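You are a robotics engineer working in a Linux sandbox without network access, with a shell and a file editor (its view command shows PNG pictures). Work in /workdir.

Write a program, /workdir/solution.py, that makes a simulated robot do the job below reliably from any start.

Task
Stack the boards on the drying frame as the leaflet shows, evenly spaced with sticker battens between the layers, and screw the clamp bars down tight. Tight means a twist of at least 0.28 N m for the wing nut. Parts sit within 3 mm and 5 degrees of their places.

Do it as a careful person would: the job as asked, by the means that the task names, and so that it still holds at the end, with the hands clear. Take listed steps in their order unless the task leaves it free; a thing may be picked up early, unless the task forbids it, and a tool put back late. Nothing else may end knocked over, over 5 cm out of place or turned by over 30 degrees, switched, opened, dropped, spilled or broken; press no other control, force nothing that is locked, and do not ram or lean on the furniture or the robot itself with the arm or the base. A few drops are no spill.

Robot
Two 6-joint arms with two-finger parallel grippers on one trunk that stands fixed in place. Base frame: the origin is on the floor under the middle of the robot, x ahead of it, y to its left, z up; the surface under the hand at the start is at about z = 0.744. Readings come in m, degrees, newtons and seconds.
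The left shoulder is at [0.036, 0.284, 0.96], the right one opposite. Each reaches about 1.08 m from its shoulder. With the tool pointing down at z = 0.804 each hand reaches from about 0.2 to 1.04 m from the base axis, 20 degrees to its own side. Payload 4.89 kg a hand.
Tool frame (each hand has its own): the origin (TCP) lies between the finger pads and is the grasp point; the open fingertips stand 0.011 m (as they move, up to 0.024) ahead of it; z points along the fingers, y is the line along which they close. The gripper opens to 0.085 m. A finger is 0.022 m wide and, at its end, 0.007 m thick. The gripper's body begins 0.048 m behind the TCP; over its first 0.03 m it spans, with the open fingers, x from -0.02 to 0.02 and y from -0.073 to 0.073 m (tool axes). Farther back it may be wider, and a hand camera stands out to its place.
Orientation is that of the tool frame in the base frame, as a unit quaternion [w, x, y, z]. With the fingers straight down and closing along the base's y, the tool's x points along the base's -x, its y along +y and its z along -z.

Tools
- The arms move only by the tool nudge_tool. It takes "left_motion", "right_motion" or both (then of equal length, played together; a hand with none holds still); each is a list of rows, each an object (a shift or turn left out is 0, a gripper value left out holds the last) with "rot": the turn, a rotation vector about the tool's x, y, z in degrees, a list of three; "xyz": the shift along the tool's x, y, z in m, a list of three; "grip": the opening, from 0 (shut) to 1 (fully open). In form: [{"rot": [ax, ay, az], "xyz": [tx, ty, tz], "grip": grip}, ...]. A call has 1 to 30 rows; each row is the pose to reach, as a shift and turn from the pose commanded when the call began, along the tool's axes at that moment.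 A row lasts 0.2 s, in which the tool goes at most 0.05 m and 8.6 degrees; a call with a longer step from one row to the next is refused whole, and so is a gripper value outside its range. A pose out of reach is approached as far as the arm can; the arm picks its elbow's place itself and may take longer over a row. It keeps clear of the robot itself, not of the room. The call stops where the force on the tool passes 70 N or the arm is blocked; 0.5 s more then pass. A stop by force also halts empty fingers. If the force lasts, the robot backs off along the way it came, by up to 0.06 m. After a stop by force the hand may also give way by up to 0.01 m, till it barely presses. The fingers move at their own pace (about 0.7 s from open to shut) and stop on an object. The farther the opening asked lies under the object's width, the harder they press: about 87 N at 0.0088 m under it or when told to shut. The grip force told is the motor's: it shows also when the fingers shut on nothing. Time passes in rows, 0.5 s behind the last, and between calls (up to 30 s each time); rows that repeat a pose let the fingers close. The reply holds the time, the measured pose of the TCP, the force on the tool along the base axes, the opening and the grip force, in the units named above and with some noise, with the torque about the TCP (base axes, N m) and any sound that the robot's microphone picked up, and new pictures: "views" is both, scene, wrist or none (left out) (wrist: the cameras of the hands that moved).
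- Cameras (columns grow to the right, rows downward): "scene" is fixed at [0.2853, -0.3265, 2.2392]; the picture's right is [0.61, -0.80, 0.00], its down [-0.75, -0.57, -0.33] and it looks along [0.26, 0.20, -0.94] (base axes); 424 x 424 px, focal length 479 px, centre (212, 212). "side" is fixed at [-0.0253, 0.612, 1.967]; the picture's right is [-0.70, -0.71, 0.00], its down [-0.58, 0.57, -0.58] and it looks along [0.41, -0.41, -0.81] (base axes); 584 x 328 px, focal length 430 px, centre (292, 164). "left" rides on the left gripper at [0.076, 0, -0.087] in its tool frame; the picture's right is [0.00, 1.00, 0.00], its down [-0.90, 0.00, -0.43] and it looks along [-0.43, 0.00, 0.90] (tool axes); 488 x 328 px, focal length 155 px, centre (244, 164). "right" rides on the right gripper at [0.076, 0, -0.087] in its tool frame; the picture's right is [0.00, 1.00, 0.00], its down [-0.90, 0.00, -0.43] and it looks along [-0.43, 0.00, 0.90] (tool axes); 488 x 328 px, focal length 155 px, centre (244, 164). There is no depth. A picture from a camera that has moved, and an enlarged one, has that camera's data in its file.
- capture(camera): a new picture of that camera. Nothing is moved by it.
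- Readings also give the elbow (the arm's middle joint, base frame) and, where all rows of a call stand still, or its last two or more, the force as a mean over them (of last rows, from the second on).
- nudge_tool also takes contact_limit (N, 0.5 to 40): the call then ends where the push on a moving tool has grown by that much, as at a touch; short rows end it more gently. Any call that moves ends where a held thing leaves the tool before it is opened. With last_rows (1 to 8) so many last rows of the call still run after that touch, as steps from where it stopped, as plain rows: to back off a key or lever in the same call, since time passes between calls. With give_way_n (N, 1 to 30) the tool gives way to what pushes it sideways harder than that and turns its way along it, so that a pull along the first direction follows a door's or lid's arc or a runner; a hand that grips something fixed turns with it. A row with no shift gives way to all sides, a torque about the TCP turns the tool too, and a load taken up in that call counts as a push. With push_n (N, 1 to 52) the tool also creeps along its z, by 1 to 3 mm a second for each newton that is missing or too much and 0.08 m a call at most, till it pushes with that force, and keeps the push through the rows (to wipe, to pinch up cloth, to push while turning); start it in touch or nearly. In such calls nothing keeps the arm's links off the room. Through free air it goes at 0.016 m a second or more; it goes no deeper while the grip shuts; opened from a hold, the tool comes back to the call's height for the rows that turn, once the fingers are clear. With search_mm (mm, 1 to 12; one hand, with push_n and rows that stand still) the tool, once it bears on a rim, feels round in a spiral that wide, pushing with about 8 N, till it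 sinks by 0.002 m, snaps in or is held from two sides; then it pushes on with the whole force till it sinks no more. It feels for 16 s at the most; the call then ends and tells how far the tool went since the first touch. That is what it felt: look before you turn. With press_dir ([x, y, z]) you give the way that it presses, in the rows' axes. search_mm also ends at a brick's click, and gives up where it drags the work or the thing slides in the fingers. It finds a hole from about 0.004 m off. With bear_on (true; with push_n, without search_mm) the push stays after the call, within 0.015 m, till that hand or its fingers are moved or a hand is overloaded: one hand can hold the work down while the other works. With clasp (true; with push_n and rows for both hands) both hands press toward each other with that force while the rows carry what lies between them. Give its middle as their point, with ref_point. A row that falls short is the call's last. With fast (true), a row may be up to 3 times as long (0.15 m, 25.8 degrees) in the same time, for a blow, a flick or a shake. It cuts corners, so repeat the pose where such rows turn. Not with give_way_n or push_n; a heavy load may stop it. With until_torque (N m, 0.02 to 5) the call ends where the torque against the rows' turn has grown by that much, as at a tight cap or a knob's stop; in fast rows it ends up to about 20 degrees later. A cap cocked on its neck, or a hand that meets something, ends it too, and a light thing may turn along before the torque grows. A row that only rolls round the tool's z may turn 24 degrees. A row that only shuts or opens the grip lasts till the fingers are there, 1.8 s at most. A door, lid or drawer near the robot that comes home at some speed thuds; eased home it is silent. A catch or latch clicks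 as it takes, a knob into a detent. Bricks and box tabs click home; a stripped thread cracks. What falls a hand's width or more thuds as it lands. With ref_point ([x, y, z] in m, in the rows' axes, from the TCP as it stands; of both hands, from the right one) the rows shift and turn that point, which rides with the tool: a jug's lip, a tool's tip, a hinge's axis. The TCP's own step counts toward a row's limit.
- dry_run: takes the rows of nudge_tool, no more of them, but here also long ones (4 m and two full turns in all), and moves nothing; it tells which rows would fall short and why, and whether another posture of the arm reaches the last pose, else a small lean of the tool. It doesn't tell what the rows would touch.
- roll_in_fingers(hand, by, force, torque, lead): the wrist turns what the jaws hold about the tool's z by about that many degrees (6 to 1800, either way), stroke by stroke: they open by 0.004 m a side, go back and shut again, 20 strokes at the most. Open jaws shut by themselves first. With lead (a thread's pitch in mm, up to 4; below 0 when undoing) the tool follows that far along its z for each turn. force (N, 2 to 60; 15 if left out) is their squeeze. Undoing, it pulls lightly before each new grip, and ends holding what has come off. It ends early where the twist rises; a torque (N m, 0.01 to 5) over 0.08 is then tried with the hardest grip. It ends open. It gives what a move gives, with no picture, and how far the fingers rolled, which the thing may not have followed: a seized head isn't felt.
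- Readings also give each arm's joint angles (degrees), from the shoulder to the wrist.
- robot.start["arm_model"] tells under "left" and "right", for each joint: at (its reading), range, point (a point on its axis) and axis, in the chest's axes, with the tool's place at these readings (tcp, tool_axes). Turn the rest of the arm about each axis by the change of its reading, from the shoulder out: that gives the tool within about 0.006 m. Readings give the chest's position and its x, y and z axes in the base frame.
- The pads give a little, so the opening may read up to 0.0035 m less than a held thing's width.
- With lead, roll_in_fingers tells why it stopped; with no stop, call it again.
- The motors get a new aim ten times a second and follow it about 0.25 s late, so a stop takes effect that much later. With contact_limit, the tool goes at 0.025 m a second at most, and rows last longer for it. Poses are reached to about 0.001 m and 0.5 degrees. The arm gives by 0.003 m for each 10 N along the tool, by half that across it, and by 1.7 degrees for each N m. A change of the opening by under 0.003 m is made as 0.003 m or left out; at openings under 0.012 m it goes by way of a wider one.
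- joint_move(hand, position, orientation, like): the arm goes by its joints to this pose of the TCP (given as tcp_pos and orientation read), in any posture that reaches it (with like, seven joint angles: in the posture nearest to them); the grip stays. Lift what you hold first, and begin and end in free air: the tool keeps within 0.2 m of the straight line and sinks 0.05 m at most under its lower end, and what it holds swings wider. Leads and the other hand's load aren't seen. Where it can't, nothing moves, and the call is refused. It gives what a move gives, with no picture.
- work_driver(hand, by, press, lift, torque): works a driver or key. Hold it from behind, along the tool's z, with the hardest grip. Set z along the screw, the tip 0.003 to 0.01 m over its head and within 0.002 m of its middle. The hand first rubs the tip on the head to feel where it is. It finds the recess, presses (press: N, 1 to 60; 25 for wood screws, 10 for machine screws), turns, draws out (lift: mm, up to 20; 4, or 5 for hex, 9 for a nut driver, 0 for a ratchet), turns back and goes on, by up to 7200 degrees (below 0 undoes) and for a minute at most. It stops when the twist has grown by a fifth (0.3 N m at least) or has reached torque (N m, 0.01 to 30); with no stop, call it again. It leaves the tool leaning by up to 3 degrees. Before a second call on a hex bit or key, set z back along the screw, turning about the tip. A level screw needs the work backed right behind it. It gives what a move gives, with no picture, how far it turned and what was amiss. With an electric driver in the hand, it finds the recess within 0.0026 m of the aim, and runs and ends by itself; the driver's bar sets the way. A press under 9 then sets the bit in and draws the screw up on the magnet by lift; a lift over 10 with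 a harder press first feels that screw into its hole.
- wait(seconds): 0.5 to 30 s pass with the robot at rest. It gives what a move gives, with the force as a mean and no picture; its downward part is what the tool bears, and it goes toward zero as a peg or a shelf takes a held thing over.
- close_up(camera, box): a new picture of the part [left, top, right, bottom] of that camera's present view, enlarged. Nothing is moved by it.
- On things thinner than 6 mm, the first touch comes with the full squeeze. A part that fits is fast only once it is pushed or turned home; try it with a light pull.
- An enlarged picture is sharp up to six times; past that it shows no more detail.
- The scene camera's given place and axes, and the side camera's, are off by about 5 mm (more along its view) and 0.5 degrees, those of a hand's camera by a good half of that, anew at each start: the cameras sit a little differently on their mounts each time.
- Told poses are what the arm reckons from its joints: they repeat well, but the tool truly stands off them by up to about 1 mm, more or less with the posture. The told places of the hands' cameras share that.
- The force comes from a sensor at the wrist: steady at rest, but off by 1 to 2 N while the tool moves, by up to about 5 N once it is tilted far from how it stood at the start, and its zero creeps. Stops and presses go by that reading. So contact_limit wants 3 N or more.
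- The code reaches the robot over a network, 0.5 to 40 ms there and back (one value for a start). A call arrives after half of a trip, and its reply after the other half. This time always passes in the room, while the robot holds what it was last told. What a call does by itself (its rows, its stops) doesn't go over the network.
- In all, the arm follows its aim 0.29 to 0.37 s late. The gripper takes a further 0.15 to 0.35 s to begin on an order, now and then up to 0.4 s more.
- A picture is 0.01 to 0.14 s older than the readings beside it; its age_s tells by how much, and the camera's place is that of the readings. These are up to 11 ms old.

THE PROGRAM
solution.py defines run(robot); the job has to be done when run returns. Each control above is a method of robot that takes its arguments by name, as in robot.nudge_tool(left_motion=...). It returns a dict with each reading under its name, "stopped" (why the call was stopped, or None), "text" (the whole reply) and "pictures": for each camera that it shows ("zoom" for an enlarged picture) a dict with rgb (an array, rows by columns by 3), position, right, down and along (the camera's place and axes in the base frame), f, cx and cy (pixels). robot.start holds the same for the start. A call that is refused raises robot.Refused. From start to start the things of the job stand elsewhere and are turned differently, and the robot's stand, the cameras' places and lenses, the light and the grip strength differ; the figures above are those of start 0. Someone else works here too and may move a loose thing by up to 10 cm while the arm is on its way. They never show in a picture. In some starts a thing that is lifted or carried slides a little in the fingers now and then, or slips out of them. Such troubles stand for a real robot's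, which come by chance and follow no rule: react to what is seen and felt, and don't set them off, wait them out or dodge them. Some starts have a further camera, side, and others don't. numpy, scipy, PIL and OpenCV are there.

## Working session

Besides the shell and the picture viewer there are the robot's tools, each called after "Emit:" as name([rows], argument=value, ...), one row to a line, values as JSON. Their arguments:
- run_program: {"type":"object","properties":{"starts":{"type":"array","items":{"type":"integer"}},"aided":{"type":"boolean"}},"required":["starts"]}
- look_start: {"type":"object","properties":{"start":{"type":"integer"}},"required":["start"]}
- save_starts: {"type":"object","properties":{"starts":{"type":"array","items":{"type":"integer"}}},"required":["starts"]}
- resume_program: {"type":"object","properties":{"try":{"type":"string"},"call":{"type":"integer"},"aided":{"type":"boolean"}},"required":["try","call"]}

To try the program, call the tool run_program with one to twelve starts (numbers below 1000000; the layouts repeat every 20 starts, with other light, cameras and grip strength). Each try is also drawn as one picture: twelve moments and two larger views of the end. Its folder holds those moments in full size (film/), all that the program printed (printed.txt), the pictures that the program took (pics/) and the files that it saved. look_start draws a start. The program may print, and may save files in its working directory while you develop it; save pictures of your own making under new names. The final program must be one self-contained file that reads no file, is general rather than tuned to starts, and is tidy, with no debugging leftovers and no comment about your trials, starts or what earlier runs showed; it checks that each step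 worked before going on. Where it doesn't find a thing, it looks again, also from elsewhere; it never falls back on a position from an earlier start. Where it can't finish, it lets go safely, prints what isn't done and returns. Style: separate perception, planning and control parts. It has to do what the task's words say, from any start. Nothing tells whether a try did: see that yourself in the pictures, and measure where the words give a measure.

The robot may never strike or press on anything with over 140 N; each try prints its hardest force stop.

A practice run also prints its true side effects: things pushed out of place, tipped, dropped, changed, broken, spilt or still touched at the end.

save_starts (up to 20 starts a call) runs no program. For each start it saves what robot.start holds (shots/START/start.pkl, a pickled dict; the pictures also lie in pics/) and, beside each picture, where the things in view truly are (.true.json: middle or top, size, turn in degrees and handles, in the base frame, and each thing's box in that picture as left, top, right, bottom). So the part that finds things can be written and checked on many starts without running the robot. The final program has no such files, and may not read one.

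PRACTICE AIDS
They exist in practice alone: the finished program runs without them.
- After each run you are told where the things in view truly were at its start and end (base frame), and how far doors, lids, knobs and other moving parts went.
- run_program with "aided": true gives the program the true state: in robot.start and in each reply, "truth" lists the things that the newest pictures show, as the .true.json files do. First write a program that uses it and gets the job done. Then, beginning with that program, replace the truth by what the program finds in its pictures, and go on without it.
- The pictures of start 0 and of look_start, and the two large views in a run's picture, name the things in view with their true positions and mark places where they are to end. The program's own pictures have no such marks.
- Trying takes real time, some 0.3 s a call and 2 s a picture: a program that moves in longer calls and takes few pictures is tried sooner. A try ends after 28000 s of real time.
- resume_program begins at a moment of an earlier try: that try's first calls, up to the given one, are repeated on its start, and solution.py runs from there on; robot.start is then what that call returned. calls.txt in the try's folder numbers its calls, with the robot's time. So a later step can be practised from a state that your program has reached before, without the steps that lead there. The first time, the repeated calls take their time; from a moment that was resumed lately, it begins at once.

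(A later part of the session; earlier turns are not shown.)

```bash
cd /workdir; cat src/f_plan.py
```

```text
# ======================================================================================
# Planning
# ======================================================================================

ROLL_LIMIT = 168.0
FIRST_ROLL, LAST_ROLL = -160.0, 90.0  # the last joint where a nut meets its rod, and where each stroke ends
WING_TIP_HEIGHT = 0.0153  # where the pads meet the wings, above the nut's underside
WING_GRIP_DEPTH = 0.0137  # how far the fingertips reach down past the wings' tops


def tool_down(position, yaw):
    """The tool pointing straight down, with its x axis and so its camera toward the yaw."""
    return shift(*position) @ turn(z=yaw) @ turn(x=180)


def raised(pose, height):
    return shift(z=height) @ pose


def straight_path(start, goal, pace=0.04, swing=8.0):
    way, rotation = goal[:3, 3] - start[:3, 3], rotation_vector(inverse(start) @ goal)
    count = int(max(np.linalg.norm(way) / pace, np.linalg.norm(rotation) / swing)) + 1
    return [shift(*share * way) @ start @ turn(*share * rotation) for share in np.arange(1, count + 1) / count]


class Reach:
    """Where an arm gets in its elbow-up posture."""

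    def __init__(self, model, chest):
        points, axes = np.array(model["point"]), np.array(model["axis"])
        self.base = points[0] + chest
        self.side_step = (points[5] - points[0]) @ axes[1]
        self.longest = sum(np.linalg.norm(np.cross(points[b] - points[a], axes[1])) for a, b in ((1, 3), (3, 4)))
        self.wrist_link = abs((model["tcp"] - points[5]) @ axes[5])
        self.tool_length = abs((model["tcp"] - points[5]) @ axes[6])

    def wrist(self, pose):
        """The middles of the wrist's three housings, from the tool inward."""
        outer = apply(pose, (0, 0, -self.tool_length))
        spoke = (outer - self.base)[:2]
        bearing = heading(spoke) - np.degrees(np.arcsin(np.clip(self.side_step / np.linalg.norm(spoke), -1, 1)))
        sideways = turn(z=bearing)[:3, 1]
        middle = outer - self.wrist_link * unit(np.cross(pose[:3, 2], sideways))
        return np.array([outer, middle, middle - self.side_step * sideways])

    def roll(self, pose):
        """The last joint's angle about the tool's z."""
        outer, middle, _ = self.wrist(pose)
        return -heading((middle - outer) @ pose[:3, :3])

    def rolled(self, position, roll):
        """The tool pointing straight down, with the last joint at that angle."""
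        pose = tool_down(position, 180)
        return pose @ turn(z=roll - self.roll(pose))

    def strain(self, pose):
        """How far a pose is too distant (positive) or too near (negative); 0 if it is in reach."""
        outer, _, inner = self.wrist(pose) - self.base
        too_near = min(np.linalg.norm(outer[:2]) - 0.22, np.linalg.norm(inner) - 0.14, 0)
        return too_near or max(np.linalg.norm(inner) - self.longest + 0.006, 0)

    def allows(self, pose):
        return not self.strain(pose) and abs(self.roll(pose)) < ROLL_LIMIT

    def within(self, pose):
        """The pose, shifted toward or away from the arm's base till it is in reach."""
        outward = unit((pose[:3, 3] - self.base) * (1, 1, 0))
        for _ in range(60):
            if not self.strain(pose):
                break
            pose = shift(*-0.015 * np.sign(self.strain(pose)) * outward) @ pose
        return pose

    def arc(self, start, goal):
        """A path round the arm's base, on which the last joint turns the way that its range allows."""
        ends = np.array([(np.hypot(*spoke[:2]), heading(spoke), spoke[2])
                         for spoke in (start[:3, 3] - self.base, goal[:3, 3] - self.base)])
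        roll = self.roll(goal) - self.roll(start)
        rest = rotation_vector(inverse(start) @ goal @ turn(z=-roll))

        def pose_at(share):
            radius, bearing, height = ends[0] + share * (ends[1] - ends[0])
            axes = (start @ turn(*share * rest) @ turn(z=share * roll))[:3, :3]
            return make_pose(self.base + apply(turn(z=bearing), (radius, 0, height)), axes)

        steps = [inverse(pose_at(share)) @ pose_at(share + 0.1) for share in np.arange(10) / 10]
        count = int(10 * max(max(np.linalg.norm(step[:3, 3]) / 0.04, np.linalg.norm(rotation_vector(step)) / 8)
                             for step in steps)) + 1
        return [pose_at(share) for share in np.arange(1, count + 1) / count]

    def route(self, start, goal, ceiling, load=None):
        """Up till the fingers and their load are over the ceiling, across, and down to the goal."""
        def aloft(pose):
            lowest = min(pose[2, 3] - 0.025, load.carried_by(pose).corners[:, 2].min() if load else np.inf)
            return self.within(raised(pose, max(0, ceiling - lowest)))

        up, over = aloft(start), aloft(goal)
        return straight_path(start, up) + self.arc(up, over) + straight_path(over, goal)

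    def lookout(self, point, yaw, start, back=0.0):
        """A pose at a point, or so far back from it, along the yaw or against it: whichever turns the wrist less."""
        poses = [self.within(tool_down(point, yaw + flip) @ shift(x=-back)) for flip in (0, 180)]
        return min(poses, key=lambda pose: (abs(self.roll(pose)) > 145, abs(self.roll(pose) - self.roll(start))))


def room_between(a, b, enough=0.03):
    """The clearance of two bodies, or `enough` if it is more."""
    room = enough
    for one, other in ((a, b), (b, a)):
        points, corners = one.points, other.corners
        points = points[((points > corners.min(0) - enough) & (points < corners.max(0) + enough)).all(1)]
        if len(points):
            room = min(room, other.clearance(points).min())
    return room


def room_for_hand(reach, pose, gap, obstacles, table):
    """How far the hand stays from the obstacles on its way straight down to a pose."""
    wrist = reach.wrist(pose)
    room = min(wrist[:, 2].min() - table - 0.07, Body(HOUSING, pose).corners[:, 2].min() - table - 0.005)
    for body in obstacles:
        room = min(room, body.clearance(wrist).min() - 0.07)
        for shape, margin in ((HOUSING, 0.005), (jaws_shape(round(gap, 3)), 0.0)):
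            climb = body.corners[:, 2].max() + 0.015 - Body(shape, pose).corners[:, 2].min()
            for height in np.arange(0, climb, 0.03):
                room = min(room, room_between(Body(shape, raised(pose, height)), body) - margin)
    return room


@dataclass
class Grasp:
    pose: np.ndarray
    width: float
    opening: float
    cost: float
    way_out: np.ndarray


def grasps_across(top, width, height, depth, stances):
    """Grasps along the y of a pose on a part's top. A stance is (flip, shift along x, pitch, roll, cost)."""
    way_out = unit(UP - top[2, 1] * top[:3, 1])
    for flip, along, pitch, roll, cost in stances:
        rise = 0.011 * abs(np.sin(np.radians(pitch))) + (width / 2 + 0.008) * abs(np.sin(np.radians(roll)))
        reach = min(depth, height - rise - 0.002)
        pose = (top @ turn(z=flip) @ shift(along + 0.6 * reach * np.tan(np.radians(pitch)), 0, -reach)
                @ turn(x=180 + roll) @ turn(y=pitch) @ shift(z=-fingertip(width)))
        yield Grasp(pose, width, width + 0.014, cost, way_out)
        if not roll:
            yield Grasp(pose, width, width + 0.007, cost + 0.8, way_out)


def timber_grasps(body):
    """A piece of timber is best taken off its middle, where the hand camera sees one of its ends."""
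    kind = body.kind
    quarters = max(range(4), key=lambda count: (body.pose @ turn(x=90 * count))[2, 2])
    width, height = (kind.height, kind.width) if quarters % 2 else (kind.width, kind.height)
    top = body.pose @ shift(z=kind.height / 2) @ turn(x=90 * quarters) @ shift(z=height / 2)
    stances = [(flip, kind.length / 2 - inset, pitch, roll, cost + abs(pitch) / 10 + abs(roll) / 2)
               for flip in (0, 180) for inset, cost in ((0.1, 0), (0.08, 0.6), (0.055, 1.6), (0.125, 2.5), (0.025, 4))
               for pitch in (0, 15, -15, 30, -30) for roll in (0, 5, -5, 9, -9, 13, -13)]
    return list(grasps_across(top, width, height, 0.015 if kind is BAR else min(0.012, height - 0.003), stances))


def nut_grasps(nut):
    """A nut is best taken by its wing tips; one on its side with the wrist and its camera toward the wings.

    The other grasps serve to get it out of a tight place.
    """
    leans = list(itertools.product((0, 180), (0, 20, -20, 35, -35)))
    awkward = [(flip, 0, pitch, 0, 6 + abs(pitch) / 20) for flip, pitch in leans]
    if stands_upright(nut):
        by_tips = [(flip, 0, pitch, 0, abs(pitch) / 20) for flip, pitch in leans]
        return [*grasps_across(nut.pose @ shift(z=NUT.height), NUT.width, NUT.height, WING_GRIP_DEPTH, by_tips),
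                *grasps_across(nut.pose @ shift(z=BOSS_HEIGHT) @ turn(z=90), NUT.length, BOSS_HEIGHT, 0.009, awkward)]
    top = shift(*nut.position + BOSS_RADIUS * UP) @ turn(z=heading(nut.pose[:, 2]))
    tipped = abs(nut.pose[2, 1]) > 0.17  # one wing is down, so the fingertips have to brush the table
    by_tips = [(flip, 0, pitch, 0, abs(pitch + 20) / 40 if flip == 0 and pitch <= 0 else 3 + abs(pitch) / 20)
               for flip, pitch in leans if not (tipped and pitch)]
    sizes = (NUT.width - 0.0012, 0.016, 0.0135) if tipped else (NUT.width, 0.013, 0.011)
    return [*grasps_across(top @ shift(x=WING_TIP_HEIGHT, z=-0.005), *sizes, by_tips),
            *grasps_across(top @ shift(x=0.01) @ turn(z=90), 0.02, NUT.length, 0.015, awkward)]


def squared_up(load):
    """A load as the closed pads leave it: midway between them and, if it has flat sides, square to them."""
    across = max(np.vstack([load.pose[:3, :3].T, -load.pose[:3, :3].T]), key=lambda axis: axis[1])
    swing = swing_between(across, np.eye(3)[1]) * (load.kind is not NUT)
    return load.carried_by(shift(y=-load.middle[1]) @ turn_about(load.middle, swing))


def settling_release(load, rest):
    """The tool's pose for putting a load down so that it comes to rest like the given body.

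    Where the tool would have to lean far for that, the load is let go on an edge, and settles by itself.
    """
    pose = rest.pose @ inverse(load.pose)
    upright = swing_between(pose[:3, 2], -UP)
    spared = max(np.linalg.norm(upright) - 36, 0) * (0.55 if load.kind is NUT else 0.8)
    pose = turn_about(rest.position, spared * unit(upright)) @ pose
    return raised(pose, rest.corners[:, 2].min() - load.carried_by(pose).corners[:, 2].min())


def offset_from(target, body):
    """How far a piece of timber lies from its target, and by what angle it is turned or tilted."""
    angle = max(abs(wrap(angle_between(body.pose[:3, axis], target.pose[:3, axis]), 180)) for axis in (0, 1))
    return np.linalg.norm(body.middle - target.middle), angle


class Planner:
    """Chooses the arm, the grasp and the place of release."""

    def __init__(self, bench, rig):
        self.bench, self.rig = bench, rig

    def grasp(self, body, slot):
        """The arm and grasp for a part, by preference such that it can go straight to the slot."""
        grasps = nut_grasps(body) if body.kind is NUT else timber_grasps(body)
        for grasp in grasps:
            grasp.cost += 2 * sum(np.allclose(grasp.pose, miss, atol=0.01) for miss in self.bench.misses)
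        arms = self.rig.arms_by_distance(body.position, self.bench.target(slot).position)
        offers = [(grasp.cost + 5 * rank, arm, grasp) for rank, arm in enumerate(arms) for grasp in grasps]
        best = np.inf, None, None
        for cost, arm, grasp in sorted(offers, key=lambda offer: offer[0]):
            if cost >= best[0]:
                break
            cost += self.trouble(arm, grasp, body, slot, best[0] - cost)
            if cost < best[0] and self.rig.reaches(arm, grasp.pose):
                best = cost, arm, grasp
        log("  grasp", round(best[0], 2), *([best[1].name, (inverse(body.pose) @ best[2].pose)[:3, 3], best[2].pose[:3, 2], best[2].opening, "room", round(room_for_hand(best[1].reach, best[2].pose, best[2].opening, self.bench.neighbours(body), self.bench.table), 4), "roll", round(best[1].reach.roll(best[2].pose))] if best[1] else []))
        return best[1:]

    def trouble(self, arm, grasp, body, slot, bearable):
        """What a grasp costs in wrist turning, regripping and lack of room; infinite if it is impossible."""
        if not (arm.reach.allows(grasp.pose) and arm.reach.allows(raised(grasp.pose, 0.04))):
            return np.inf
        cost = abs(arm.reach.roll(grasp.pose) - arm.reach.roll(arm.aim)) / 300
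        if self.release(arm, squared_up(body.carried_by(inverse(grasp.pose))), slot, grasp.pose) is None:
            cost += 8
        if cost >= bearable:
            return np.inf
        room = room_for_hand(arm.reach, grasp.pose, grasp.opening, self.bench.neighbours(body), self.bench.table)
        return cost + max(0, 0.002 - room) / 0.001 if room > -0.004 else np.inf

    def release(self, arm, load, slot, start):
        """The tool's pose that puts a load in its slot, or None if it is held unsuitably for that."""
        target = self.bench.target(slot)
        if load.kind is not slot.kind:
            return None
        if slot.kind is NUT:
            pivot = apply(load.pose, WING_TIP_HEIGHT * UP)  # the rod's tip swings the nut upright about this
            pose = arm.reach.rolled((*target.position[:2], self.bench.table + ROD_TOP + WING_TIP_HEIGHT), FIRST_ROLL)
            square = angle_between(load.pose[:3, 2], -UP) < 7 and abs(load.pose[2, 1]) < 0.04 < 0.95 < abs(load.pose[1, 1])
            return pose @ shift(*-pivot) if square and arm.reach.allows(pose) else None
        poses = [make_pose(target.middle, target.pose[:3, :3]) @ turn(z=flip) @ turn(x=over)
                 @ inverse(make_pose(load.middle, load.pose[:3, :3])) for flip in (0, 180) for over in (0, 180)]
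        poses = [pose for pose in poses if angle_between(pose[:3, 2], -UP) < 33
                 and arm.reach.allows(pose) and arm.reach.allows(raised(pose, 0.12))]
        rolls = [arm.reach.roll(pose) for pose in poses]
        efforts = [abs(roll - arm.reach.roll(start)) + 0.3 * abs(roll) for roll in rolls]
        return poses[np.argmin(efforts)] if poses else None

    def resting_place(self, arm):
        """Where to put a load down, right side up if the grasp allows: the resting part and the tool's pose."""
        bench, held = self.bench, arm.held
        spots = held.position + 0.03 * np.array(list(itertools.product(range(-20, 21), range(-20, 21), [0])))
        spots[:, 2] = bench.table
        spots = spots[np.min([body.clearance(spots) for body in bench.stack], axis=0) > 0.11]
        spots = sorted(spots, key=lambda spot: np.linalg.norm(spot - held.position))
        for upright, spot in itertools.product((True, False) if held.kind is NUT else (True,), spots):
            rests = [resting_nut(spot, yaw, upright, bench.table) if held.kind is NUT
                     else part(held.kind, shift(*spot) @ turn(z=yaw)) for yaw in self.yaws()]
            places = [(rest, settling_release(arm.load, rest)) for rest in rests if self.is_free(rest)]
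            places.sort(key=lambda place: abs(arm.reach.roll(place[1]) - 0.7 * arm.reach.roll(arm.aim)))
            for rest, pose in places:
                if (arm.reach.allows(pose) and room_for_hand(arm.reach, pose, 0.06, [], bench.table) > 0.005
                        and room_for_hand(arm.reach, pose, arm.gap + 0.016, bench.neighbours(rest), bench.table) > 0.003
                        and self.rig.reaches(arm, pose)):
                    return rest, pose
        raise Setback(f"there is no free place for the {held.kind.name}")

    def yaws(self):
        return heading(self.bench.frame.pose[:, 0]) + np.arange(0, 360, 30)

    def is_free(self, rest):
        margin, room = (0.07, 0.05) if rest.kind is NUT else (-0.01, 0.02)
        return (self.bench.margin_of(rest) > margin
                and all(room_between(rest, other, room) >= room for other in self.bench.neighbours(rest)))
```

```bash
cd /workdir; cat src/g_control.py
```

```text
# ======================================================================================
# Control
# ======================================================================================

SQUEEZE = 0.008  # how far under a part's width the fingers are told to close
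SEATED_TWIST, TIGHT_TWIST = 0.2, 0.5  # N m; the task asks for 0.28


class Setback(Exception):
    """A step went wrong in a way that another try may mend."""


class Dropped(Setback):
    def __init__(self, body):
        super().__init__(f"the {body.kind.name} slipped out of the fingers")
        self.body = body


class Camera:
    def __init__(self, robot, name, arm=None):
        self.robot, self.name, self.arm = robot, name, arm
        self.first = View(robot.start["pictures"][name])
        self.mount = inverse(arm.pose) @ self.first.pose if arm else None
        self.correction = np.eye(4)

    def enlarge(self, middle, share):
        """A new view of that share of the whole picture."""
        half = self.first.size * np.clip(share, 1 / 6, 1) / 2
        middle = np.clip(middle, half, self.first.size - half)
        box = np.rint([*middle - half, *middle + half]).astype(int).tolist()
        reply = self.robot.close_up(camera=self.name, box=box)
        screens = [Body(jaws_shape(round(self.arm.gap, 3)), self.arm.pose)] if self.arm else []
        return View(reply["pictures"]["zoom"], self.correction, screens)

    def view_of(self, points, margin):
        """A new view that just holds these points and a margin round them."""
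        now = self.arm.pose @ self.mount if self.arm else self.first.pose
        whole = self.first.corrected(inverse(self.first.pose) @ now @ self.correction)
        points = np.vstack([points + (*offset, 0) for offset in circle(margin, count=8)])
        pixels = np.clip(whole.project(points), 0, whole.size)
        return self.enlarge((pixels.min(0) + pixels.max(0)) / 2, max(np.ptp(pixels, axis=0) / whole.size))

    def tiles(self):
        return [self.enlarge(self.first.size * corner, 0.54) for corner in itertools.product((0, 1), repeat=2)]


class Arm:
    """One arm: its readings, the pose last commanded (aim), and what it holds, in the tool's axes (load)."""

    def __init__(self, robot, name):
        self.robot, self.name = robot, name
        self.reach = Reach(robot.start["arm_model"][name], robot.start["chest position"])
        self.read(robot.start)
        self.aim, self.load, self.empty_gap = self.pose, None, 0.0
        self.camera = Camera(robot, name, self)
        self.rest_pose = tool_down(self.reach.base + (0.24, 0.38 * np.sign(self.reach.base[1]), 0.19), 180)

    def read(self, reply):
        w, x, y, z = reply[f"{self.name}_orientation"]
        self.pose = make_pose(reply[f"{self.name}_tcp_pos"], Rotation.from_quat([x, y, z, w]).as_matrix())
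        self.gap = reply[f"{self.name}_finger_gap"]
        self.force = np.array(reply[f"{self.name}_contact_force"])
        self.torque = np.array(reply[f"{self.name}_wrist_torque"])

    @property
    def held(self):
        return self.load.carried_by(self.pose)

    def nudge(self, rows, **options):
        """Plays rows; returns why they were cut short, or None."""
        reply = self.robot.nudge_tool(**{f"{self.name}_motion": rows}, **options)
        self.read(reply)
        self.aim = self.aim @ shift(*rows[-1].get("xyz", ())) @ turn(*rows[-1].get("rot", ()))
        stopped = reply["stopped"] or ("a pose was out of reach" if "out of reach" in reply["text"] else None)
        if stopped:
            self.aim = self.pose
        if self.load and (self.gap < self.empty_gap + 0.001 or "left the tool" in reply["text"]):
            lost, self.load = self.held, None
            raise Dropped(lost)
        return stopped

    def rows_for(self, path):
        rows, last = [], np.zeros(3)
        for pose in path:
            step = inverse(self.aim) @ pose
            short = rotation_vector(step)
            last = min(short, short - 360 * unit(short), key=lambda rotation: np.linalg.norm(rotation - last))
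            rows.append({"xyz": step[:3, 3].tolist(), "rot": last.tolist()})
        return rows

    def can_follow(self, path):
        """Asks the robot whether a path is in reach and clear of itself."""
        poses = [path[int(index)] for index in np.linspace(0, len(path) - 1, 30)]
        return "fall short" not in self.robot.dry_run(**{f"{self.name}_motion": self.rows_for(poses)})["text"]

    def follow(self, path, gap=None, **options):
        for first in range(0, len(path), 29):
            rows = self.rows_for(path[first:first + 29])
            if gap is not None:
                rows[0]["grip"] = gap / FULL_GAP
            stopped = self.nudge(rows + rows[-1:], **options)
            if stopped:
                return stopped
        return None

    def go(self, path, gap=None):
        """Follows a path through free air.

        Rows are relative, so the reckoned aim drifts with the way gone, while a single reading is off by
        the joints' friction: the two are blended.
        """
        way = np.linalg.norm(path[-1][:3, 3] - self.aim[:3, 3])
        stopped = self.follow(path, gap)
        if stopped:
            raise Setback(stopped)
        error = inverse(self.aim) @ self.pose
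        self.aim = self.aim @ shift(*min(0.25 + 4 * way, 0.9) * error[:3, 3]) @ turn(*0.2 * rotation_vector(error))

    def move(self, goal, pace=0.04, gap=None):
        self.go(straight_path(self.aim, goal, pace), gap)

    def lower_to(self, goal, pace, limit=5.0, up=UP):
        """Lowers the tool gently to a pose, past brief touches; returns how far short of it it stops."""
        short = np.inf
        for _ in range(4):
            touched = self.follow(straight_path(self.aim, goal, pace), contact_limit=limit)
            before, short = short, (self.pose[:3, 3] - goal[:3, 3]) @ up
            self.aim = shift(*short * up) @ goal if touched else goal
            if not touched or short < 0.001 or short > before - 0.0004:
                break
        return short

    def set_gap(self, gap):
        self.nudge([{"grip": min(gap / FULL_GAP, 1.0)}])

    def take(self, body, width):
        self.empty_gap = width - SQUEEZE
        self.set_gap(self.empty_gap)
        if not -0.004 < self.gap - width < 0.003:
            self.set_gap(max(self.gap, width) + 0.006)
            raise Setback(f"the fingers did not close on the {body.kind.name}")
        self.load = squared_up(body.carried_by(inverse(self.pose)))

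    def let_go(self, slack):
        self.load = None
        self.set_gap(self.gap + 2 * slack)

    def withdraw(self):
        self.move(self.aim @ shift(z=-0.028), pace=0.01)

    def roll(self, angle, swing, sink=0.0, gap=None, **options):
        """Turns the tool about its own axis, after setting the fingers."""
        count = int(np.ceil(abs(angle) / swing))
        rows = [{"rot": [0, 0, angle * i / count], "xyz": [0, 0, sink * i / count]} for i in range(1, count + 1)]
        return self.nudge(([{"grip": gap / FULL_GAP}] if gap else []) + rows, **options)

    def wind(self, angle, swing):
        """Screws the nut between the fingers on, stroke by stroke; returns what is left when it resists."""
        while angle > 1:
            if self.reach.roll(self.aim) > LAST_ROLL - 5:
                if self.roll(-180, 22.5, gap=NUT.width + 0.011):
                    raise Setback("the hand could not turn back round the nut")
            stroke = min(angle, LAST_ROLL - self.reach.roll(self.aim), 29 * swing)
            gap = NUT.width - SQUEEZE if self.gap > NUT.width + 0.003 else None
            stopped = self.roll(stroke, swing, stroke / 360 * THREAD_PITCH, gap, until_torque=SEATED_TWIST)
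            log("  stroke", round(stroke), round(self.reach.roll(self.pose), 1), self.force, self.torque, self.gap, self.pose[:3, 3])
            if self.gap < NUT.width - 0.004:
                raise Setback("the fingers lost the nut's wings")
            if stopped or self.torque[2] > SEATED_TWIST:
                break
            angle -= stroke
        return angle

    def twist_tight(self):
        """Turns a nut on in small steps; tells whether its twist came to be that of a tight one."""
        for _ in range(10):
            if self.torque[2] > TIGHT_TWIST:
                return True
            self.roll(0.8, 1)
            log("  twist", round(self.reach.roll(self.pose), 1), self.force, self.torque, self.gap)
        return False


class Rig:
    """Both arms, of which one works while the other is parked."""

    def __init__(self, robot, bench):
        self.bench = bench
        self.arms = [Arm(robot, "right"), Arm(robot, "left")]
        self.working = self.arms[0]

    def arms_by_distance(self, *points):
        return sorted(self.arms, key=lambda arm: np.linalg.norm(points - arm.reach.base, axis=1).sum())

    def route(self, arm, goal):
        return arm.reach.route(arm.aim, goal, self.bench.ceiling, arm.load)

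    def reaches(self, arm, goal):
        return arm.can_follow(self.route(arm, goal))

    def park(self, *arms):
        for arm in sorted(arms, key=lambda arm: arm is not self.working):
            if flat_distance(arm.pose, arm.rest_pose) > 0.02:
                arm.go(self.route(arm, arm.rest_pose))

    def travel(self, arm, goal, gap=None):
        self.park(*(other for other in self.arms if other is not arm))
        self.working = arm
        arm.go(self.route(arm, goal), gap)

    def hover(self, arm, point, height, yaw=None, back=0.0):
        """Brings a hand's camera over a point, with empty fingers out of its way."""
        yaw = heading(arm.aim[:, 0]) if yaw is None else yaw
        self.travel(arm, arm.reach.lookout(point + height * UP, yaw, arm.aim, back))
        if not arm.load and arm.gap < FULL_GAP - 0.005:
            arm.set_gap(FULL_GAP)
```

```bash
cd /workdir; cat src/h_scout.py
```

```text
# ======================================================================================
# Perception on the move: bringing the cameras to where they are needed
# ======================================================================================

PLACE_TOLERANCE, TURN_TOLERANCE = 0.0016, 1.5


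class Scout:
    """Keeps the bench's picture of the work up to date."""

    def __init__(self, robot, bench, rig):
        self.bench, self.rig = bench, rig
        self.scene = Camera(robot, "scene")
        self.palette = Palette()

    def lookouts(self):
        """Views with the area that they cover: first the scene camera's, then those of a sweep with each hand."""
        self.rig.park(*self.rig.arms)
        yield self.scene.tiles(), WORK_AREA
        for arm in self.rig.arms:
            for x, y in ((0.35, 0.45), (0.75, 0.45), (0.75, 0.12), (0.38, 0.12)):
                spot = np.array([x, y * np.sign(arm.reach.base[1]), self.bench.table])
                self.rig.hover(arm, spot, 0.36, 180)
                yield [arm.camera.view_of(spot[None], 0.35)], area_round(spot, 0.4)

    def survey(self):
        bench = self.bench
        for count, (views, area) in enumerate(self.lookouts()):
            fit = find_frame(views, area, bench.table)
            if fit and fit.support > 0.5:
                break
        else:
            raise Setback("the drying frame was not found")
        bench.frame = fit.body
        for arm in self.rig.arms:
            self.calibrate(arm)
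        if count == 0:
            self.scene.correction = shift(*(bench.frame.position - fit.body.position) @ views[0].pose[:3, :3])
        views, area = next(self.lookouts())
        self.palette.learn([find for find in self.scan(views, area, BATTEN) if find.merit > 0.17])
        bodies = bench.loose + [bench.frame]
        bench.outline = cv2.convexHull(np.float32(np.vstack([body.corners[:, :2] for body in bodies])))
        self.scan(views, area, NUT)
        log("loose", [(b.kind.name[:3], b.position[:2].round(2).tolist()) for b in bench.loose])

    def calibrate(self, arm):
        """Finds how a hand's camera sits on its mount, and with that the frame's place and the table's height."""
        bench, side, views = self.bench, np.sign(arm.reach.base[1]), []
        for yaw, pitch, distance, aside in ((-80, 0, 0.24, 0), (0, 0, 0.27, 0.12), (0, -22, 0.22, 0),
                                            (0, 0, 0.19, -0.08), (80, 20, 0.21, 0), (80, -18, 0.24, 0)):
            pose = tool_down(bench.frame.position + 0.06 * UP, 180 + side * yaw) @ turn(y=pitch)
            self.rig.travel(arm, arm.reach.within(pose @ shift(-0.02, side * aside, -distance)))
            views.append(arm.camera.view_of(bench.frame.corners, 0.02))
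        fit = find_frame(views[1:2], area_round(bench.frame.position, 0.3), bench.table)
        fit = fit and calibrate_camera(views, fit.body)
        if not fit or fit.support < 0.7:
            raise Setback(f"the {arm.name} hand's views of the frame disagree")
        log("calibrated", arm.name, fit.support, fit.body.position, heading(fit.body.pose[:, 0]), fit.correction[:3, 3], rotation_vector(fit.correction))
        arm.camera.correction = arm.camera.correction @ fit.correction
        bench.frame, bench.table = fit.body, fit.body.position[2]

    def locate_frame(self, arm):
        """Measures the frame's place anew from where the hand is; returns the view."""
        bench = self.bench
        view = arm.camera.view_of(bench.frame.corners, 0.02)
        view.screens += [arm.held] if arm.load else []
        for guess in self.frame_guesses(view):
            parts = [body.carried_by(guess.pose) for body in bench.filled.values()]
            fit = fit_edges([view], guess, freedom_of(0.002, 0, 0.5), parts)
            log("  frame", round(fit.support, 2), delta(bench.frame.pose, fit.body.pose))
            if fit.support > 0.58:
                bench.frame = fit.body
                return view
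        raise Setback("the frame is not where it was")

    def frame_guesses(self, view):
        bench = self.bench
        yield bench.frame
        yield fit_edges([view], bench.frame, freedom_of(0.012, 0, 4), bench.stack[1:]).body
        fit = find_frame([view], area_round(bench.frame.position, 0.35), bench.table)
        if fit:
            yield fit.body.at(fit.body.pose @ turn(z=180 * (fit.body.pose[:3, 0] @ bench.frame.pose[:3, 0] < 0)))

    def sight_rod(self, arm, slot):
        """Corrects the frame's place by the tip of the rod under the hand; tells whether the tip was seen."""
        bench = self.bench
        tip = Body(ROD_TIP, bench.frame.pose @ shift(*slot.position[:2], ROD_TOP))
        fit = fit_edges([arm.camera.view_of(tip.corners, 0.02)], tip, freedom_of(0.0012))
        log("  rod", round(fit.support, 2), delta(tip.pose, fit.body.pose))
        if fit.support > 0.78:
            bench.frame = bench.frame.carried_by(shift(*fit.body.position - tip.position))
        return fit.support > 0.78

    def scan(self, views, area, kind):
        """Finds the nuts, or else all timber, on an area of the table, and notes what has come or gone."""
        bench = self.bench
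        if kind is NUT:
            finds = find_nuts(views, area, bench.table, bench.stack)
            finds = [find for find in finds if bench.margin_of(find.body) > -0.17]
        else:
            finds = find_planks(views, area, bench.table, self.palette, bench.stack)
        sure = [find.body for find in finds if find.whole and find.merit > 0.15]

        def stays(body):
            if (body.kind is NUT) != (kind is NUT):
                return True
            inside = ((body.corners[:, :2] > area[0] + 0.02) & (body.corners[:, :2] < area[1] - 0.02)).all()
            gone = (inside and share_shown(views, body, bench.stack) > 0.95
                    and not any(overlap(body, find.body) for find in finds))
            return not gone and not any(overlap(body, other) for other in sure)

        bench.loose = sure + [body for body in bench.loose if stays(body)]
        return finds

    def candidates(self, slot):
        """The loose parts for a slot, each freshly measured from close by."""
        for stray in list(self.bench.strays):
            if offset_from(self.bench.target(slot), stray)[0] < 0.02 and slot.kind is not NUT and not self.bench.misses_on(stray):
                yield stray
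            else:
                self.bench.forget(stray)
                self.bench.loose.append(part(stray.kind, shift(*stray.position[:2], self.bench.table) @ turn(z=heading(stray.pose[:, 0]))))
        for hint in self.hints(slot):
            if self.bench.misses_on(hint) < 3:
                arm = self.rig.arms_by_distance(hint.position, self.bench.target(slot).position)[0]
                body = self.inspect_nut(arm, hint) if hint.kind is NUT else self.inspect_timber(arm, hint)
                if body and self.bench.misses_on(body) < 3:
                    yield body

    def hints(self, slot):
        """Where parts for a slot were last seen, and then where a new search shows some."""
        def remoteness(body):
            return flat_distance(body.pose, self.rig.working.pose) + (self.bench.misses_on(body) > 1)

        yield from sorted((body for body in self.bench.loose if body.kind is slot.kind), key=remoteness)
        for views, area in self.lookouts():
            yield from (find.body for find in self.scan(views, area, slot.kind) if find.body.kind is slot.kind)

    def inspect_timber(self, arm, hint):
        for margin in (0.04, 0.13, 0.04, 0.08):
            self.rig.hover(arm, hint.position, 0.26, heading(hint.pose[:, 0]))
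            view = arm.camera.view_of(hint.corners, margin)
            finds = self.scan([view], area_round(hint.position, 0.24 + margin), hint.kind)
            finds = [find for find in finds if find.body.kind is hint.kind]
            if finds:
                find = min(finds, key=lambda find: flat_distance(find.body.pose, hint.pose))
                log("  inspect", hint.kind.name, hint.position, "->", find.body.position, round(heading(find.body.pose[:, 0]), 1), round(find.merit, 2), find.whole)
                if find.whole and flat_distance(find.body.pose, hint.pose) < 0.03:
                    return find.body
                hint = find.body
            elif margin > 0.1:
                break
        return None

    def inspect_nut(self, arm, hint):
        bench = self.bench
        away = unit((hint.position - bench.frame.position) * (1, 1, 0))
        self.rig.hover(arm, hint.position + 0.04 * away, 0.22, back=0.06)
        finds = self.scan([arm.camera.view_of(hint.corners, 0.12)], area_round(hint.position, 0.16), NUT)
        for nut in sorted((find.body for find in finds), key=lambda nut: flat_distance(nut.pose, hint.pose)):
            fit = fit_resting_nut([arm.camera.view_of(nut.corners, 0.02)], nut, bench.table, bench.stack)
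            log("  nut", [round(f.merit, 2) for f in finds], stands_upright(nut), nut.position, round(fit.support, 2), delta(nut.pose, fit.body.pose))
            bench.forget(nut)
            if fit.support > 0.7:
                bench.loose.append(fit.body)
                return fit.body
        return None

    def confirm(self, arm, body):
        """Makes sure, from just over a part, that it still lies where it was measured."""
        view = arm.camera.view_of(body.corners, 0.02)
        freedom = freedom_of(0.001, 0.001) if body.kind is NUT else (0.001, 0.002, 0, 0, 0, 0.5)
        fit = fit_edges([view], body, freedom, self.bench.neighbours(body))
        log("  still there", round(fit.support, 2), round(fit.end_support, 2), delta(body.pose, fit.body.pose))
        if fit.support < 0.45 or fit.end_support < 0.25 or flat_distance(fit.body.pose, body.pose) > 0.003:
            raise Setback(f"the {body.kind.name} is no longer where it was")

    def check_load(self, arm):
        """Measures how the load sits in the fingers; returns how far any corner of it has slid."""
        held = arm.held
        view = arm.camera.view_of(held.points, 0.015)
        freedom = np.array((0.002, 0.0003, 0.002, 1, 6, 3) if held.kind is NUT else (0.003, 0.0005, 0.002, 0.3, 2, 0.3))
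        fit = fit_edges([view], held, freedom)
        for widening in (2, 4):
            if fit.support < 0.85 or fit.end_support < 0.5:
                wider = fit_edges([view], held, freedom * widening).body
                fit = max(fit, fit_edges([view], wider, freedom), key=lambda fit: fit.support + fit.end_support / 4)
        log("  load", round(fit.support, 2), round(fit.end_support, 2), delta(held.pose, fit.body.pose), "gap", arm.gap)
        if fit.support > 0.55:
            arm.load = fit.body.carried_by(inverse(arm.pose))
        return np.linalg.norm(arm.held.corners - held.corners, axis=1).max()

    def audit(self, arm):
        """Checks the uppermost boards and what lies on them; parts out of place count as loose again."""
        bench = self.bench
        level = max((slot.position[2] for slot in bench.filled if slot.kind in BOARDS), default=0)
        self.rig.hover(arm, bench.frame.position, level + 0.25)
        view = self.locate_frame(arm)
        for slot in [slot for slot in bench.filled if slot.position[2] >= level and slot.kind is not NUT]:
            target = bench.target(slot)
            others = [bench.frame] + [bench.target(other) for other in bench.filled if other is not slot]
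            fit = fit_edges([view], target, (0.003, 0.002, 0, 0, 0, 1), others)
            if fit.support < 0.8 or fit.end_support < 0.5:
                wider = fit_edges([view], target, (0.012, 0.006, 0, 0, 0, 3), others).body
                fit = max(fit, fit_edges([view], wider, (0.003, 0.002, 0, 0, 0, 1), others), key=lambda fit: fit.support)
            distance, angle = offset_from(target, fit.body)
            log("  RESULT", slot.kind.name, round(fit.support, 2), round(fit.end_support, 2), delta(target.pose, fit.body.pose))
            leeway = 1 if slot.kind in BOARDS else 1.6  # the rods hold a drilled piece
            if fit.support < 0.6 or distance > leeway * PLACE_TOLERANCE or angle > TURN_TOLERANCE:
                del bench.filled[slot]
                bench.strays.append(fit.body)

    def nut_on_rod(self, arm, slot):
        """The nut on a rod as it stands now."""
        bench = self.bench
        expected = bench.filled[slot].carried_by(bench.frame.pose)
        others = [bench.target(other) for other in bench.filled if other is not slot]
        fit = fit_edges([arm.camera.view_of(expected.corners, 0.02)], expected, freedom_of(0.001, 0.0005, 15), others)
        log("  nut on rod", round(fit.support, 2), delta(expected.pose, fit.body.pose))
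        if fit.support < 0.55:
            raise Setback("a wing nut is not on its rod as it was left")
        return fit.body
```

```bash
cd /workdir; cat src/i_job.py; cat dev/debug.py dev/r3.py dev/resume.py dev/ed.py
```

```text
# ======================================================================================
# The job
# ======================================================================================

TRIES = 8


class GiveUp(Exception):
    """A step failed again and again."""


class Job:
    def __init__(self, robot):
        self.robot = robot
        self.bench = Bench()
        self.rig = Rig(robot, self.bench)
        self.scout = Scout(robot, self.bench, self.rig)
        self.planner = Planner(self.bench, self.rig)
        self.tight = set()

    def work(self):
        self.persist(self.scout.survey)
        for _ in range(3 * len(SLOTS)):
            if not self.bench.open_slots:
                break
            self.persist(self.fill_next_slot)
        else:
            raise GiveUp("parts do not stay in their places")
        for slot in 2 * SLOTS[-len(RODS):]:
            self.persist(self.tighten, slot)
        self.persist(self.scout.audit, self.rig.working)

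    def persist(self, step, *arguments):
        for _ in range(TRIES):
            try:
                if self.rig.working.load:
                    self.put_down(self.rig.working)
                return step(*arguments)
            except (Setback, self.robot.Refused) as setback:
                reason = str(setback)
                print("Setback:", reason)
                log("SETBACK", reason, self.rig.working.pose[:3, 3])
                if isinstance(setback, Dropped):
                    self.bench.strays.append(setback.body)
                    log("DROPPED", setback.body.position, snapshots(self, setback.body))
        raise GiveUp(reason)

    def fill_next_slot(self):
        slot = self.bench.open_slots[0]
        log("SLOT", SLOTS.index(slot), slot.kind.name)
        arm = self.fetch(slot)
        if slot.kind is NUT:
            self.screw_on(arm, slot)
        else:
            self.place(arm, slot)
            self.scout.audit(arm)

    def fetch(self, slot):
        """Picks up a part for the slot. One that lies awkwardly is first put down afresh. Returns the arm."""
        for _ in range(5):
            for body in self.scout.candidates(slot):
                arm, grasp = self.planner.grasp(body, slot)
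                if grasp:
                    break
            else:
                raise GiveUp(f"no {slot.kind.name} was found that the fingers can get at")
            self.pick(arm, body, grasp)
            if self.planner.release(arm, arm.load, slot, arm.aim) is not None:
                return arm
            self.put_down(arm)
        raise Setback(f"the {slot.kind.name} could not be turned right side up")

    def pick(self, arm, body, grasp):
        self.rig.travel(arm, shift(*0.04 * grasp.way_out) @ grasp.pose, grasp.opening)
        self.bench.misses.append(grasp.pose)
        self.scout.confirm(arm, body)
        if arm.lower_to(grasp.pose, 0.0035, up=grasp.way_out) > 0.003:
            raise Setback(f"the fingers met something beside the {body.kind.name}")
        arm.take(body, grasp.width)
        self.bench.misses.pop()
        self.bench.forget(body)
        arm.move(raised(arm.aim, 0.004), pace=0.002)
        self.scout.check_load(arm)

    def put_down(self, arm):
        rest, pose = self.planner.resting_place(arm)
        log("  put down", rest.position, pose[:3, 2], round(arm.reach.roll(pose)))
        self.lift(arm)
        self.rig.travel(arm, raised(pose, 0.025))
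        self.scout.check_load(arm)
        pose = settling_release(arm.load, rest)
        arm.move(raised(pose, 0.012), pace=0.007)
        short = arm.lower_to(pose, 0.002)
        log("  down", round(short, 4), arm.force)
        arm.let_go(0.008 if rest.kind is NUT else 0.004)
        self.bench.loose.append(rest)
        arm.withdraw()

    def lift(self, arm):
        """Lifts a load gently out from among its neighbours, or off the rods."""
        near_stack = room_between(arm.held, self.bench.frame) < 0.025
        height = self.bench.table + (ROD_TOP + 0.005 if near_stack else 0.04) - arm.held.corners[:, 2].min()
        if height > 0:
            arm.move(raised(arm.aim, height), pace=0.006 if near_stack else 0.012)

    def release_pose(self, arm, slot):
        pose = self.planner.release(arm, arm.load, slot, arm.aim)
        if pose is None:
            raise Setback(f"the {slot.kind.name} has turned in the fingers")
        return pose

    def line_up(self, arm, slot, height):
        """Holds the load at a height over its slot, going by how it sits in the fingers there."""
        for _ in range(3):
            arm.move(raised(self.release_pose(arm, slot), height), pace=0.02)
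            if self.scout.check_load(arm) < 0.003:
                break
        arm.move(raised(self.release_pose(arm, slot), height - 0.003))

    def bring_over(self, arm, slot):
        """Carries a piece of timber to just over its slot, or over the tips of its rods."""
        goal, rods = self.release_pose(arm, slot), ROD_TOP - slot.position[2]
        inward = shift(*(self.bench.frame.position - goal[:3, 3]) * (0.6, 0.6, 0))
        self.lift(arm)
        self.rig.travel(arm, arm.reach.within(inward @ raised(goal, rods + 0.06)))
        self.scout.check_load(arm)
        self.scout.locate_frame(arm)
        arm.move(raised(self.release_pose(arm, slot), rods + 0.03))
        self.line_up(arm, slot, 0.025 if slot.kind in BOARDS else rods + 0.01)

    def lower_into(self, arm, slot):
        """Lowers a piece of timber till it bears; tells whether that is in its slot."""
        goal = self.release_pose(arm, slot)
        on_rods = raised(goal, ROD_TOP - slot.position[2] - 0.01)
        if slot.kind not in BOARDS and arm.pose[2, 3] > on_rods[2, 3] and arm.lower_to(on_rods, 0.0015) > 0.003:
            log("  no entry", arm.force, arm.torque, delta(on_rods, arm.pose))
            return False
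        arm.lower_to(raised(goal, 0.003), 0.005, limit=8)
        short = arm.lower_to(goal, 0.001)
        log("  seat", round(short, 4), arm.force, arm.torque, delta(goal, arm.pose))
        if short > 0.002:
            self.scout.check_load(arm)
        return offset_from(self.bench.target(slot), arm.held)[0] < 0.005

    def place(self, arm, slot):
        distance, angle = offset_from(self.bench.target(slot), arm.held)
        nearly_there = distance < 0.02 and angle < 5
        for _ in range(3):
            if nearly_there:
                self.line_up(arm, slot, 0.007)
            else:
                self.bring_over(arm, slot)
            if self.lower_into(arm, slot):
                arm.let_go(0.0025)
                self.bench.filled[slot] = slot
                return arm.withdraw()
        raise Setback(f"the {slot.kind.name} does not go down into its place")

    def screw_on(self, arm, slot):
        """Starts the held nut on its rod and runs it down to just over the clamp bar."""
        bench = self.bench
        if not any(self.set_on_rod(arm, slot) and self.start_thread(arm) for _ in range(6)):
            raise Setback("the wing nut does not take to its thread")
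        reach, travel = arm.load.position[2], arm.held.position[2] - bench.target(slot).position[2] - 0.0005
        axis = arm.reach.rolled(arm.held.position + reach * UP, arm.reach.roll(arm.pose))
        arm.let_go(0.0055)
        try:
            arm.move(axis)
            arm.wind(360 * travel / THREAD_PITCH, swing=22.5)
        finally:
            self.leave_nut(arm, slot, reach)

    def leave_nut(self, arm, slot, reach):
        """Notes how the nut stands, its underside that far ahead of the TCP, and takes the fingers off it."""
        nut = inverse(self.bench.frame.pose) @ arm.pose @ shift(z=reach)
        self.bench.filled[slot] = part(NUT, shift(*slot.position[:2], nut[2, 3]) @ turn(z=heading(nut[:, 0])))
        arm.set_gap(NUT.width + 0.012)
        arm.withdraw()

    def set_on_rod(self, arm, slot):
        """Lowers the held nut onto the tip of its rod; tells whether it sits square there."""
        self.lift(arm)
        self.rig.travel(arm, raised(self.release_pose(arm, slot), 0.03))
        self.scout.check_load(arm)
        if not self.scout.sight_rod(arm, slot):
            self.rig.hover(arm, self.bench.target(slot).position, 0.2)
            self.scout.locate_frame(arm)
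            return False
        goal = self.release_pose(arm, slot)
        arm.move(raised(goal, 0.012))
        arm.move(raised(goal, 0.003), pace=0.004)
        log("  over rod", arm.force, delta(goal, arm.pose))
        short = arm.lower_to(raised(goal, -0.006), 0.001, limit=4)
        log("  on rod", arm.force, delta(goal, arm.pose))
        self.scout.check_load(arm)
        log("  tilt", np.degrees(arm.held.pose[:3, 2] @ goal[:3, :2]))
        return 0.001 < short < 0.0055 and angle_between(arm.held.pose[:3, 2], UP) < 2.2

    def start_thread(self, arm):
        """Turns the held nut onto its rod; tells whether it then withstands a light pull."""
        axis = (arm.load.position * (1, 1, 0)).tolist()
        crossed = arm.roll(LAST_ROLL - FIRST_ROLL, 8.4, push_n=max(arm.force[2], -2) + 4, until_torque=SEATED_TWIST, ref_point=axis)
        log("  started", arm.force, arm.torque, arm.pose[:3, 3])
        if crossed:
            arm.roll(FIRST_ROLL - 5 - arm.reach.roll(arm.pose), 8.55, ref_point=axis)
        started = arm.aim = raised(arm.aim, arm.pose[2, 3] - arm.aim[2, 3])
        arm.follow(straight_path(started, raised(started, 0.0045), 0.001))
        log("  pulled", arm.force, arm.torque, arm.pose[:3, 3])
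        if arm.pose[2, 3] - started[2, 3] > 0.0017:
            return False
        arm.move(raised(started, 0.0013), pace=0.0015)
        return True

    def tighten(self, slot):
        bench = self.bench
        arm = self.rig.arms_by_distance(bench.target(slot).position)[0]
        log("TIGHTEN", SLOTS.index(slot), arm.name)
        self.rig.hover(arm, (bench.target(slot).position + bench.frame.position) / 2, 0.27)
        self.scout.locate_frame(arm)
        nut = self.scout.nut_on_rod(arm, slot)
        roll = wrap(arm.reach.roll(nut.pose @ turn(x=180)) + 30, 180) - 30
        reach = NUT.height - WING_GRIP_DEPTH + fingertip(NUT.width)
        pose = arm.reach.rolled(nut.position + reach * UP, roll)
        self.rig.travel(arm, raised(pose, 0.025), NUT.width + 0.012)
        if arm.lower_to(pose, 0.004) > 0.003:
            raise Setback("the fingers met something beside the wing nut")
        try:
            for _ in range(6):
                arm.wind(360, swing=2.1)
                if arm.twist_tight():
                    return self.tight.add(slot)
            raise Setback("the wing nut does not get tight")
        finally:
            self.leave_nut(arm, slot, reach)

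    def leave(self):
        """Puts down what is still held and takes the hands away."""
        try:
            self.persist(self.rig.park, *self.rig.arms)
        except GiveUp as reason:
            print("The hands could not be cleared:", reason)

    def report(self):
        missing = [slot.kind.name for slot in self.bench.open_slots]
        if missing or len(self.tight) < len(RODS):
            print(f"Not done. Not in place: {', '.join(missing) or 'nothing'}. Tight wing nuts: {len(self.tight)}.")
        else:
            print("The stack is built and all wing nuts are tight.")


def run(robot):
    job = Job(robot)
    try:
        job.work()
    except GiveUp as reason:
        print("Giving up:", reason)
        log("GIVEUP", reason)
    job.leave()
    job.report()


# ---- development wrapper ----
import pickle as _pickle, time as _time, traceback as _tb
np.set_printoptions(precision=4, suppress=True, linewidth=220, legacy='1.25')
_OUT=None; _REC=[]; _CLOCK=[0]
def log(*a): print(f'[{len(_REC)} {_CLOCK[0]:.0f}s]',*a,file=_OUT,flush=True)
def delta(a,b):
    d=inverse(a)@b; return f'{np.round(d[:3,3]*1000,1)}mm {np.round(rotation_vector(d),2)}deg'
class _Rec:
    def __init__(s,robot): s._r=robot; s.start=robot.start; s.Refused=robot.Refused
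    def __getattr__(s,n):
        def f(**k):
            try: r=getattr(s._r,n)(**k)
            except s.Refused as e:
                _REC.append((n,k,str(e))); log('REFUSED',n,e); raise
            q=dict(r); q['pictures']={c:{a:b for a,b in p.items() if a!='rgb'} for c,p in r.get('pictures',{}).items()}
            _REC.append((n,k,q)); _CLOCK[0]=r.get('clock',_CLOCK[0])
            x=[l for l in r['text'].split('\n') if not l.startswith(('left_','right_','chest','clock')) and 'joints allow' not in l and 'mean' not in l]
            if n!='close_up' and x and 'every row' not in r['text']: log('    ~',' | '.join(x).replace("the force on the tool changed by as much as was asked; the commanded pose now lies on the row's line, as far along as the tool got","touch")[:260])
            return r
        return f
_run=run
def run(robot):
    global _OUT
    if not getattr(robot,'replaying',0) is True: _OUT=open('out.txt','w')
    t=_time.time()
    try: _run(_Rec(robot))
    except Exception:
        log(_tb.format_exc()); raise
    finally:
        log('END real',round(_time.time()-t),'cpu',round(_time.process_time()))
        if _OUT: _pickle.dump((robot.start,_REC),open('rec.pkl','wb'))
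def snapshots(job,body):
    arm=job.rig.working; p=np.array([*body.position[:2],job.bench.table]); yaw=heading(arm.aim[:,0]); n=len(_REC)
    for a,b in ((0,0.13),(0,-0.13),(0.1,0)):
        try:
            job.rig.hover(arm,apply(shift(*p)@turn(z=yaw),(a,b,0)),0.36,yaw); arm.camera.view_of(p[None]+0.04*UP,0.27)
        except Setback as e: log('snap',e)
    return n,len(_REC)
def _grab(job,slot,roll0=-30):
    bench=job.bench; arm=job.rig.arms_by_distance(bench.target(slot).position)[0]
    job.rig.hover(arm, (bench.target(slot).position + bench.frame.position) / 2, 0.27)
    job.scout.locate_frame(arm); nut = job.scout.nut_on_rod(arm, slot)
    roll = wrap(arm.reach.roll(nut.pose @ turn(x=180)) -roll0, 180) + roll0
    reach = NUT.height - WING_GRIP_DEPTH + fingertip(NUT.width)
    pose = arm.reach.rolled(nut.position + reach * UP, roll)
    job.rig.travel(arm, raised(pose, 0.025), NUT.width + 0.012); arm.lower_to(pose, 0.004)
    return arm,reach
def _st(tag,arm): log(tag, round(arm.reach.roll(arm.pose), 2), arm.force, arm.torque, arm.gap, arm.pose[:3,3])
def _rif(robot,arm,**k):
    r=robot.roll_in_fingers(hand=arm.name,**k); arm.read(r); arm.aim=arm.pose; _st(f'rif {k}',arm); log(r['text'][-700:].replace('\n',' | '))
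_tighten=Job.tighten
def _t(job,slot):
    Job.tighten=_tighten; _exp(job); job.tighten(slot)
Job.tighten=_t
def _exp(job):
    robot=job.robot; b=job.bench
    arm,reach=_grab(job,SLOTS[18]); _st('start',arm)
    _rif(robot,arm,by=400,force=30,torque=0.35,lead=1.25)
    job.leave_nut(arm,SLOTS[18],reach)
    for yaw in range(0,180,30):
        b.filled[SLOTS[18]]=b.filled[SLOTS[18]].at(b.filled[SLOTS[18]].pose@turn(z=30*(yaw>0)))
        try: arm,reach=_grab(job,SLOTS[18]); break
        except Setback: pass
    arm.set_gap(NUT.width-0.004); _st('grip',arm)
    for i in range(10):
        arm.roll(0.5,1); _st('on',arm)
        if arm.torque[2]>0.6: break
    for i in range(14): arm.roll(-0.5,1); _st('off',arm)
    for i in range(4): arm.roll(-3,1); _st('off',arm)
    for i in range(30):
        arm.roll(1,1); _st('on',arm)
        if arm.torque[2]>0.6: break
    job.leave_nut(arm,SLOTS[18],reach)

def _resume_job(robot):
    S=_pickle.load(open('/workdir/tmp/state.pkl','rb')); now=robot.start; robot.start=S['start']
    job=Job(robot); b=job.bench; K={k.name:k for k in BOARDS+(BATTEN,BAR,NUT)}
    b.frame=Body(FRAME,S['frame']); b.table=S['table']; b.loose=[part(K[n],p) for n,p in S['loose']]; b.strays=[part(K[n],p) for n,p in S.get('strays',[])]
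    b.filled={SLOTS[i]:SLOTS[i].at(p) for i,p in S['filled']} if 'filled' in S else {s:s for s in SLOTS[:S['stacked']]}; b.outline=S['table_top']
    for c in [job.scout.scene]+[a.camera for a in job.rig.arms]: c.correction=S['corr'][c.name]
    for a in job.rig.arms: a.read(now); a.aim=S['aims'][a.name]
    job.rig.working=max(job.rig.arms,key=lambda a:flat_distance(a.pose,a.rest_pose))
    for k in job.scout.palette.tints: job.scout.palette.tints[k]=S['tints'][k.name]
    job.scout.survey=lambda:None
    return job
def _run(robot):
    job=_resume_job(robot)
    try: job.work()
    except GiveUp as e: log('GIVEUP',e)
    _after(job); job.leave(); job.report()
def _after(job): pass
def sub(f,a,b):
    f='/workdir/'+f; s=open(f).read(); assert s.count(a)==1,(f,a,s.count(a)); open(f,'w').write(s.replace(a,b))
def between(f,a,b,new):
    f='/workdir/'+f; s=open(f).read(); assert s.count(a)==1,(f,a,s.count(a)); i=s.index(a); j=s.index(b,i) if b else len(s); open(f,'w').write(s[:i]+new+s[j:])
```

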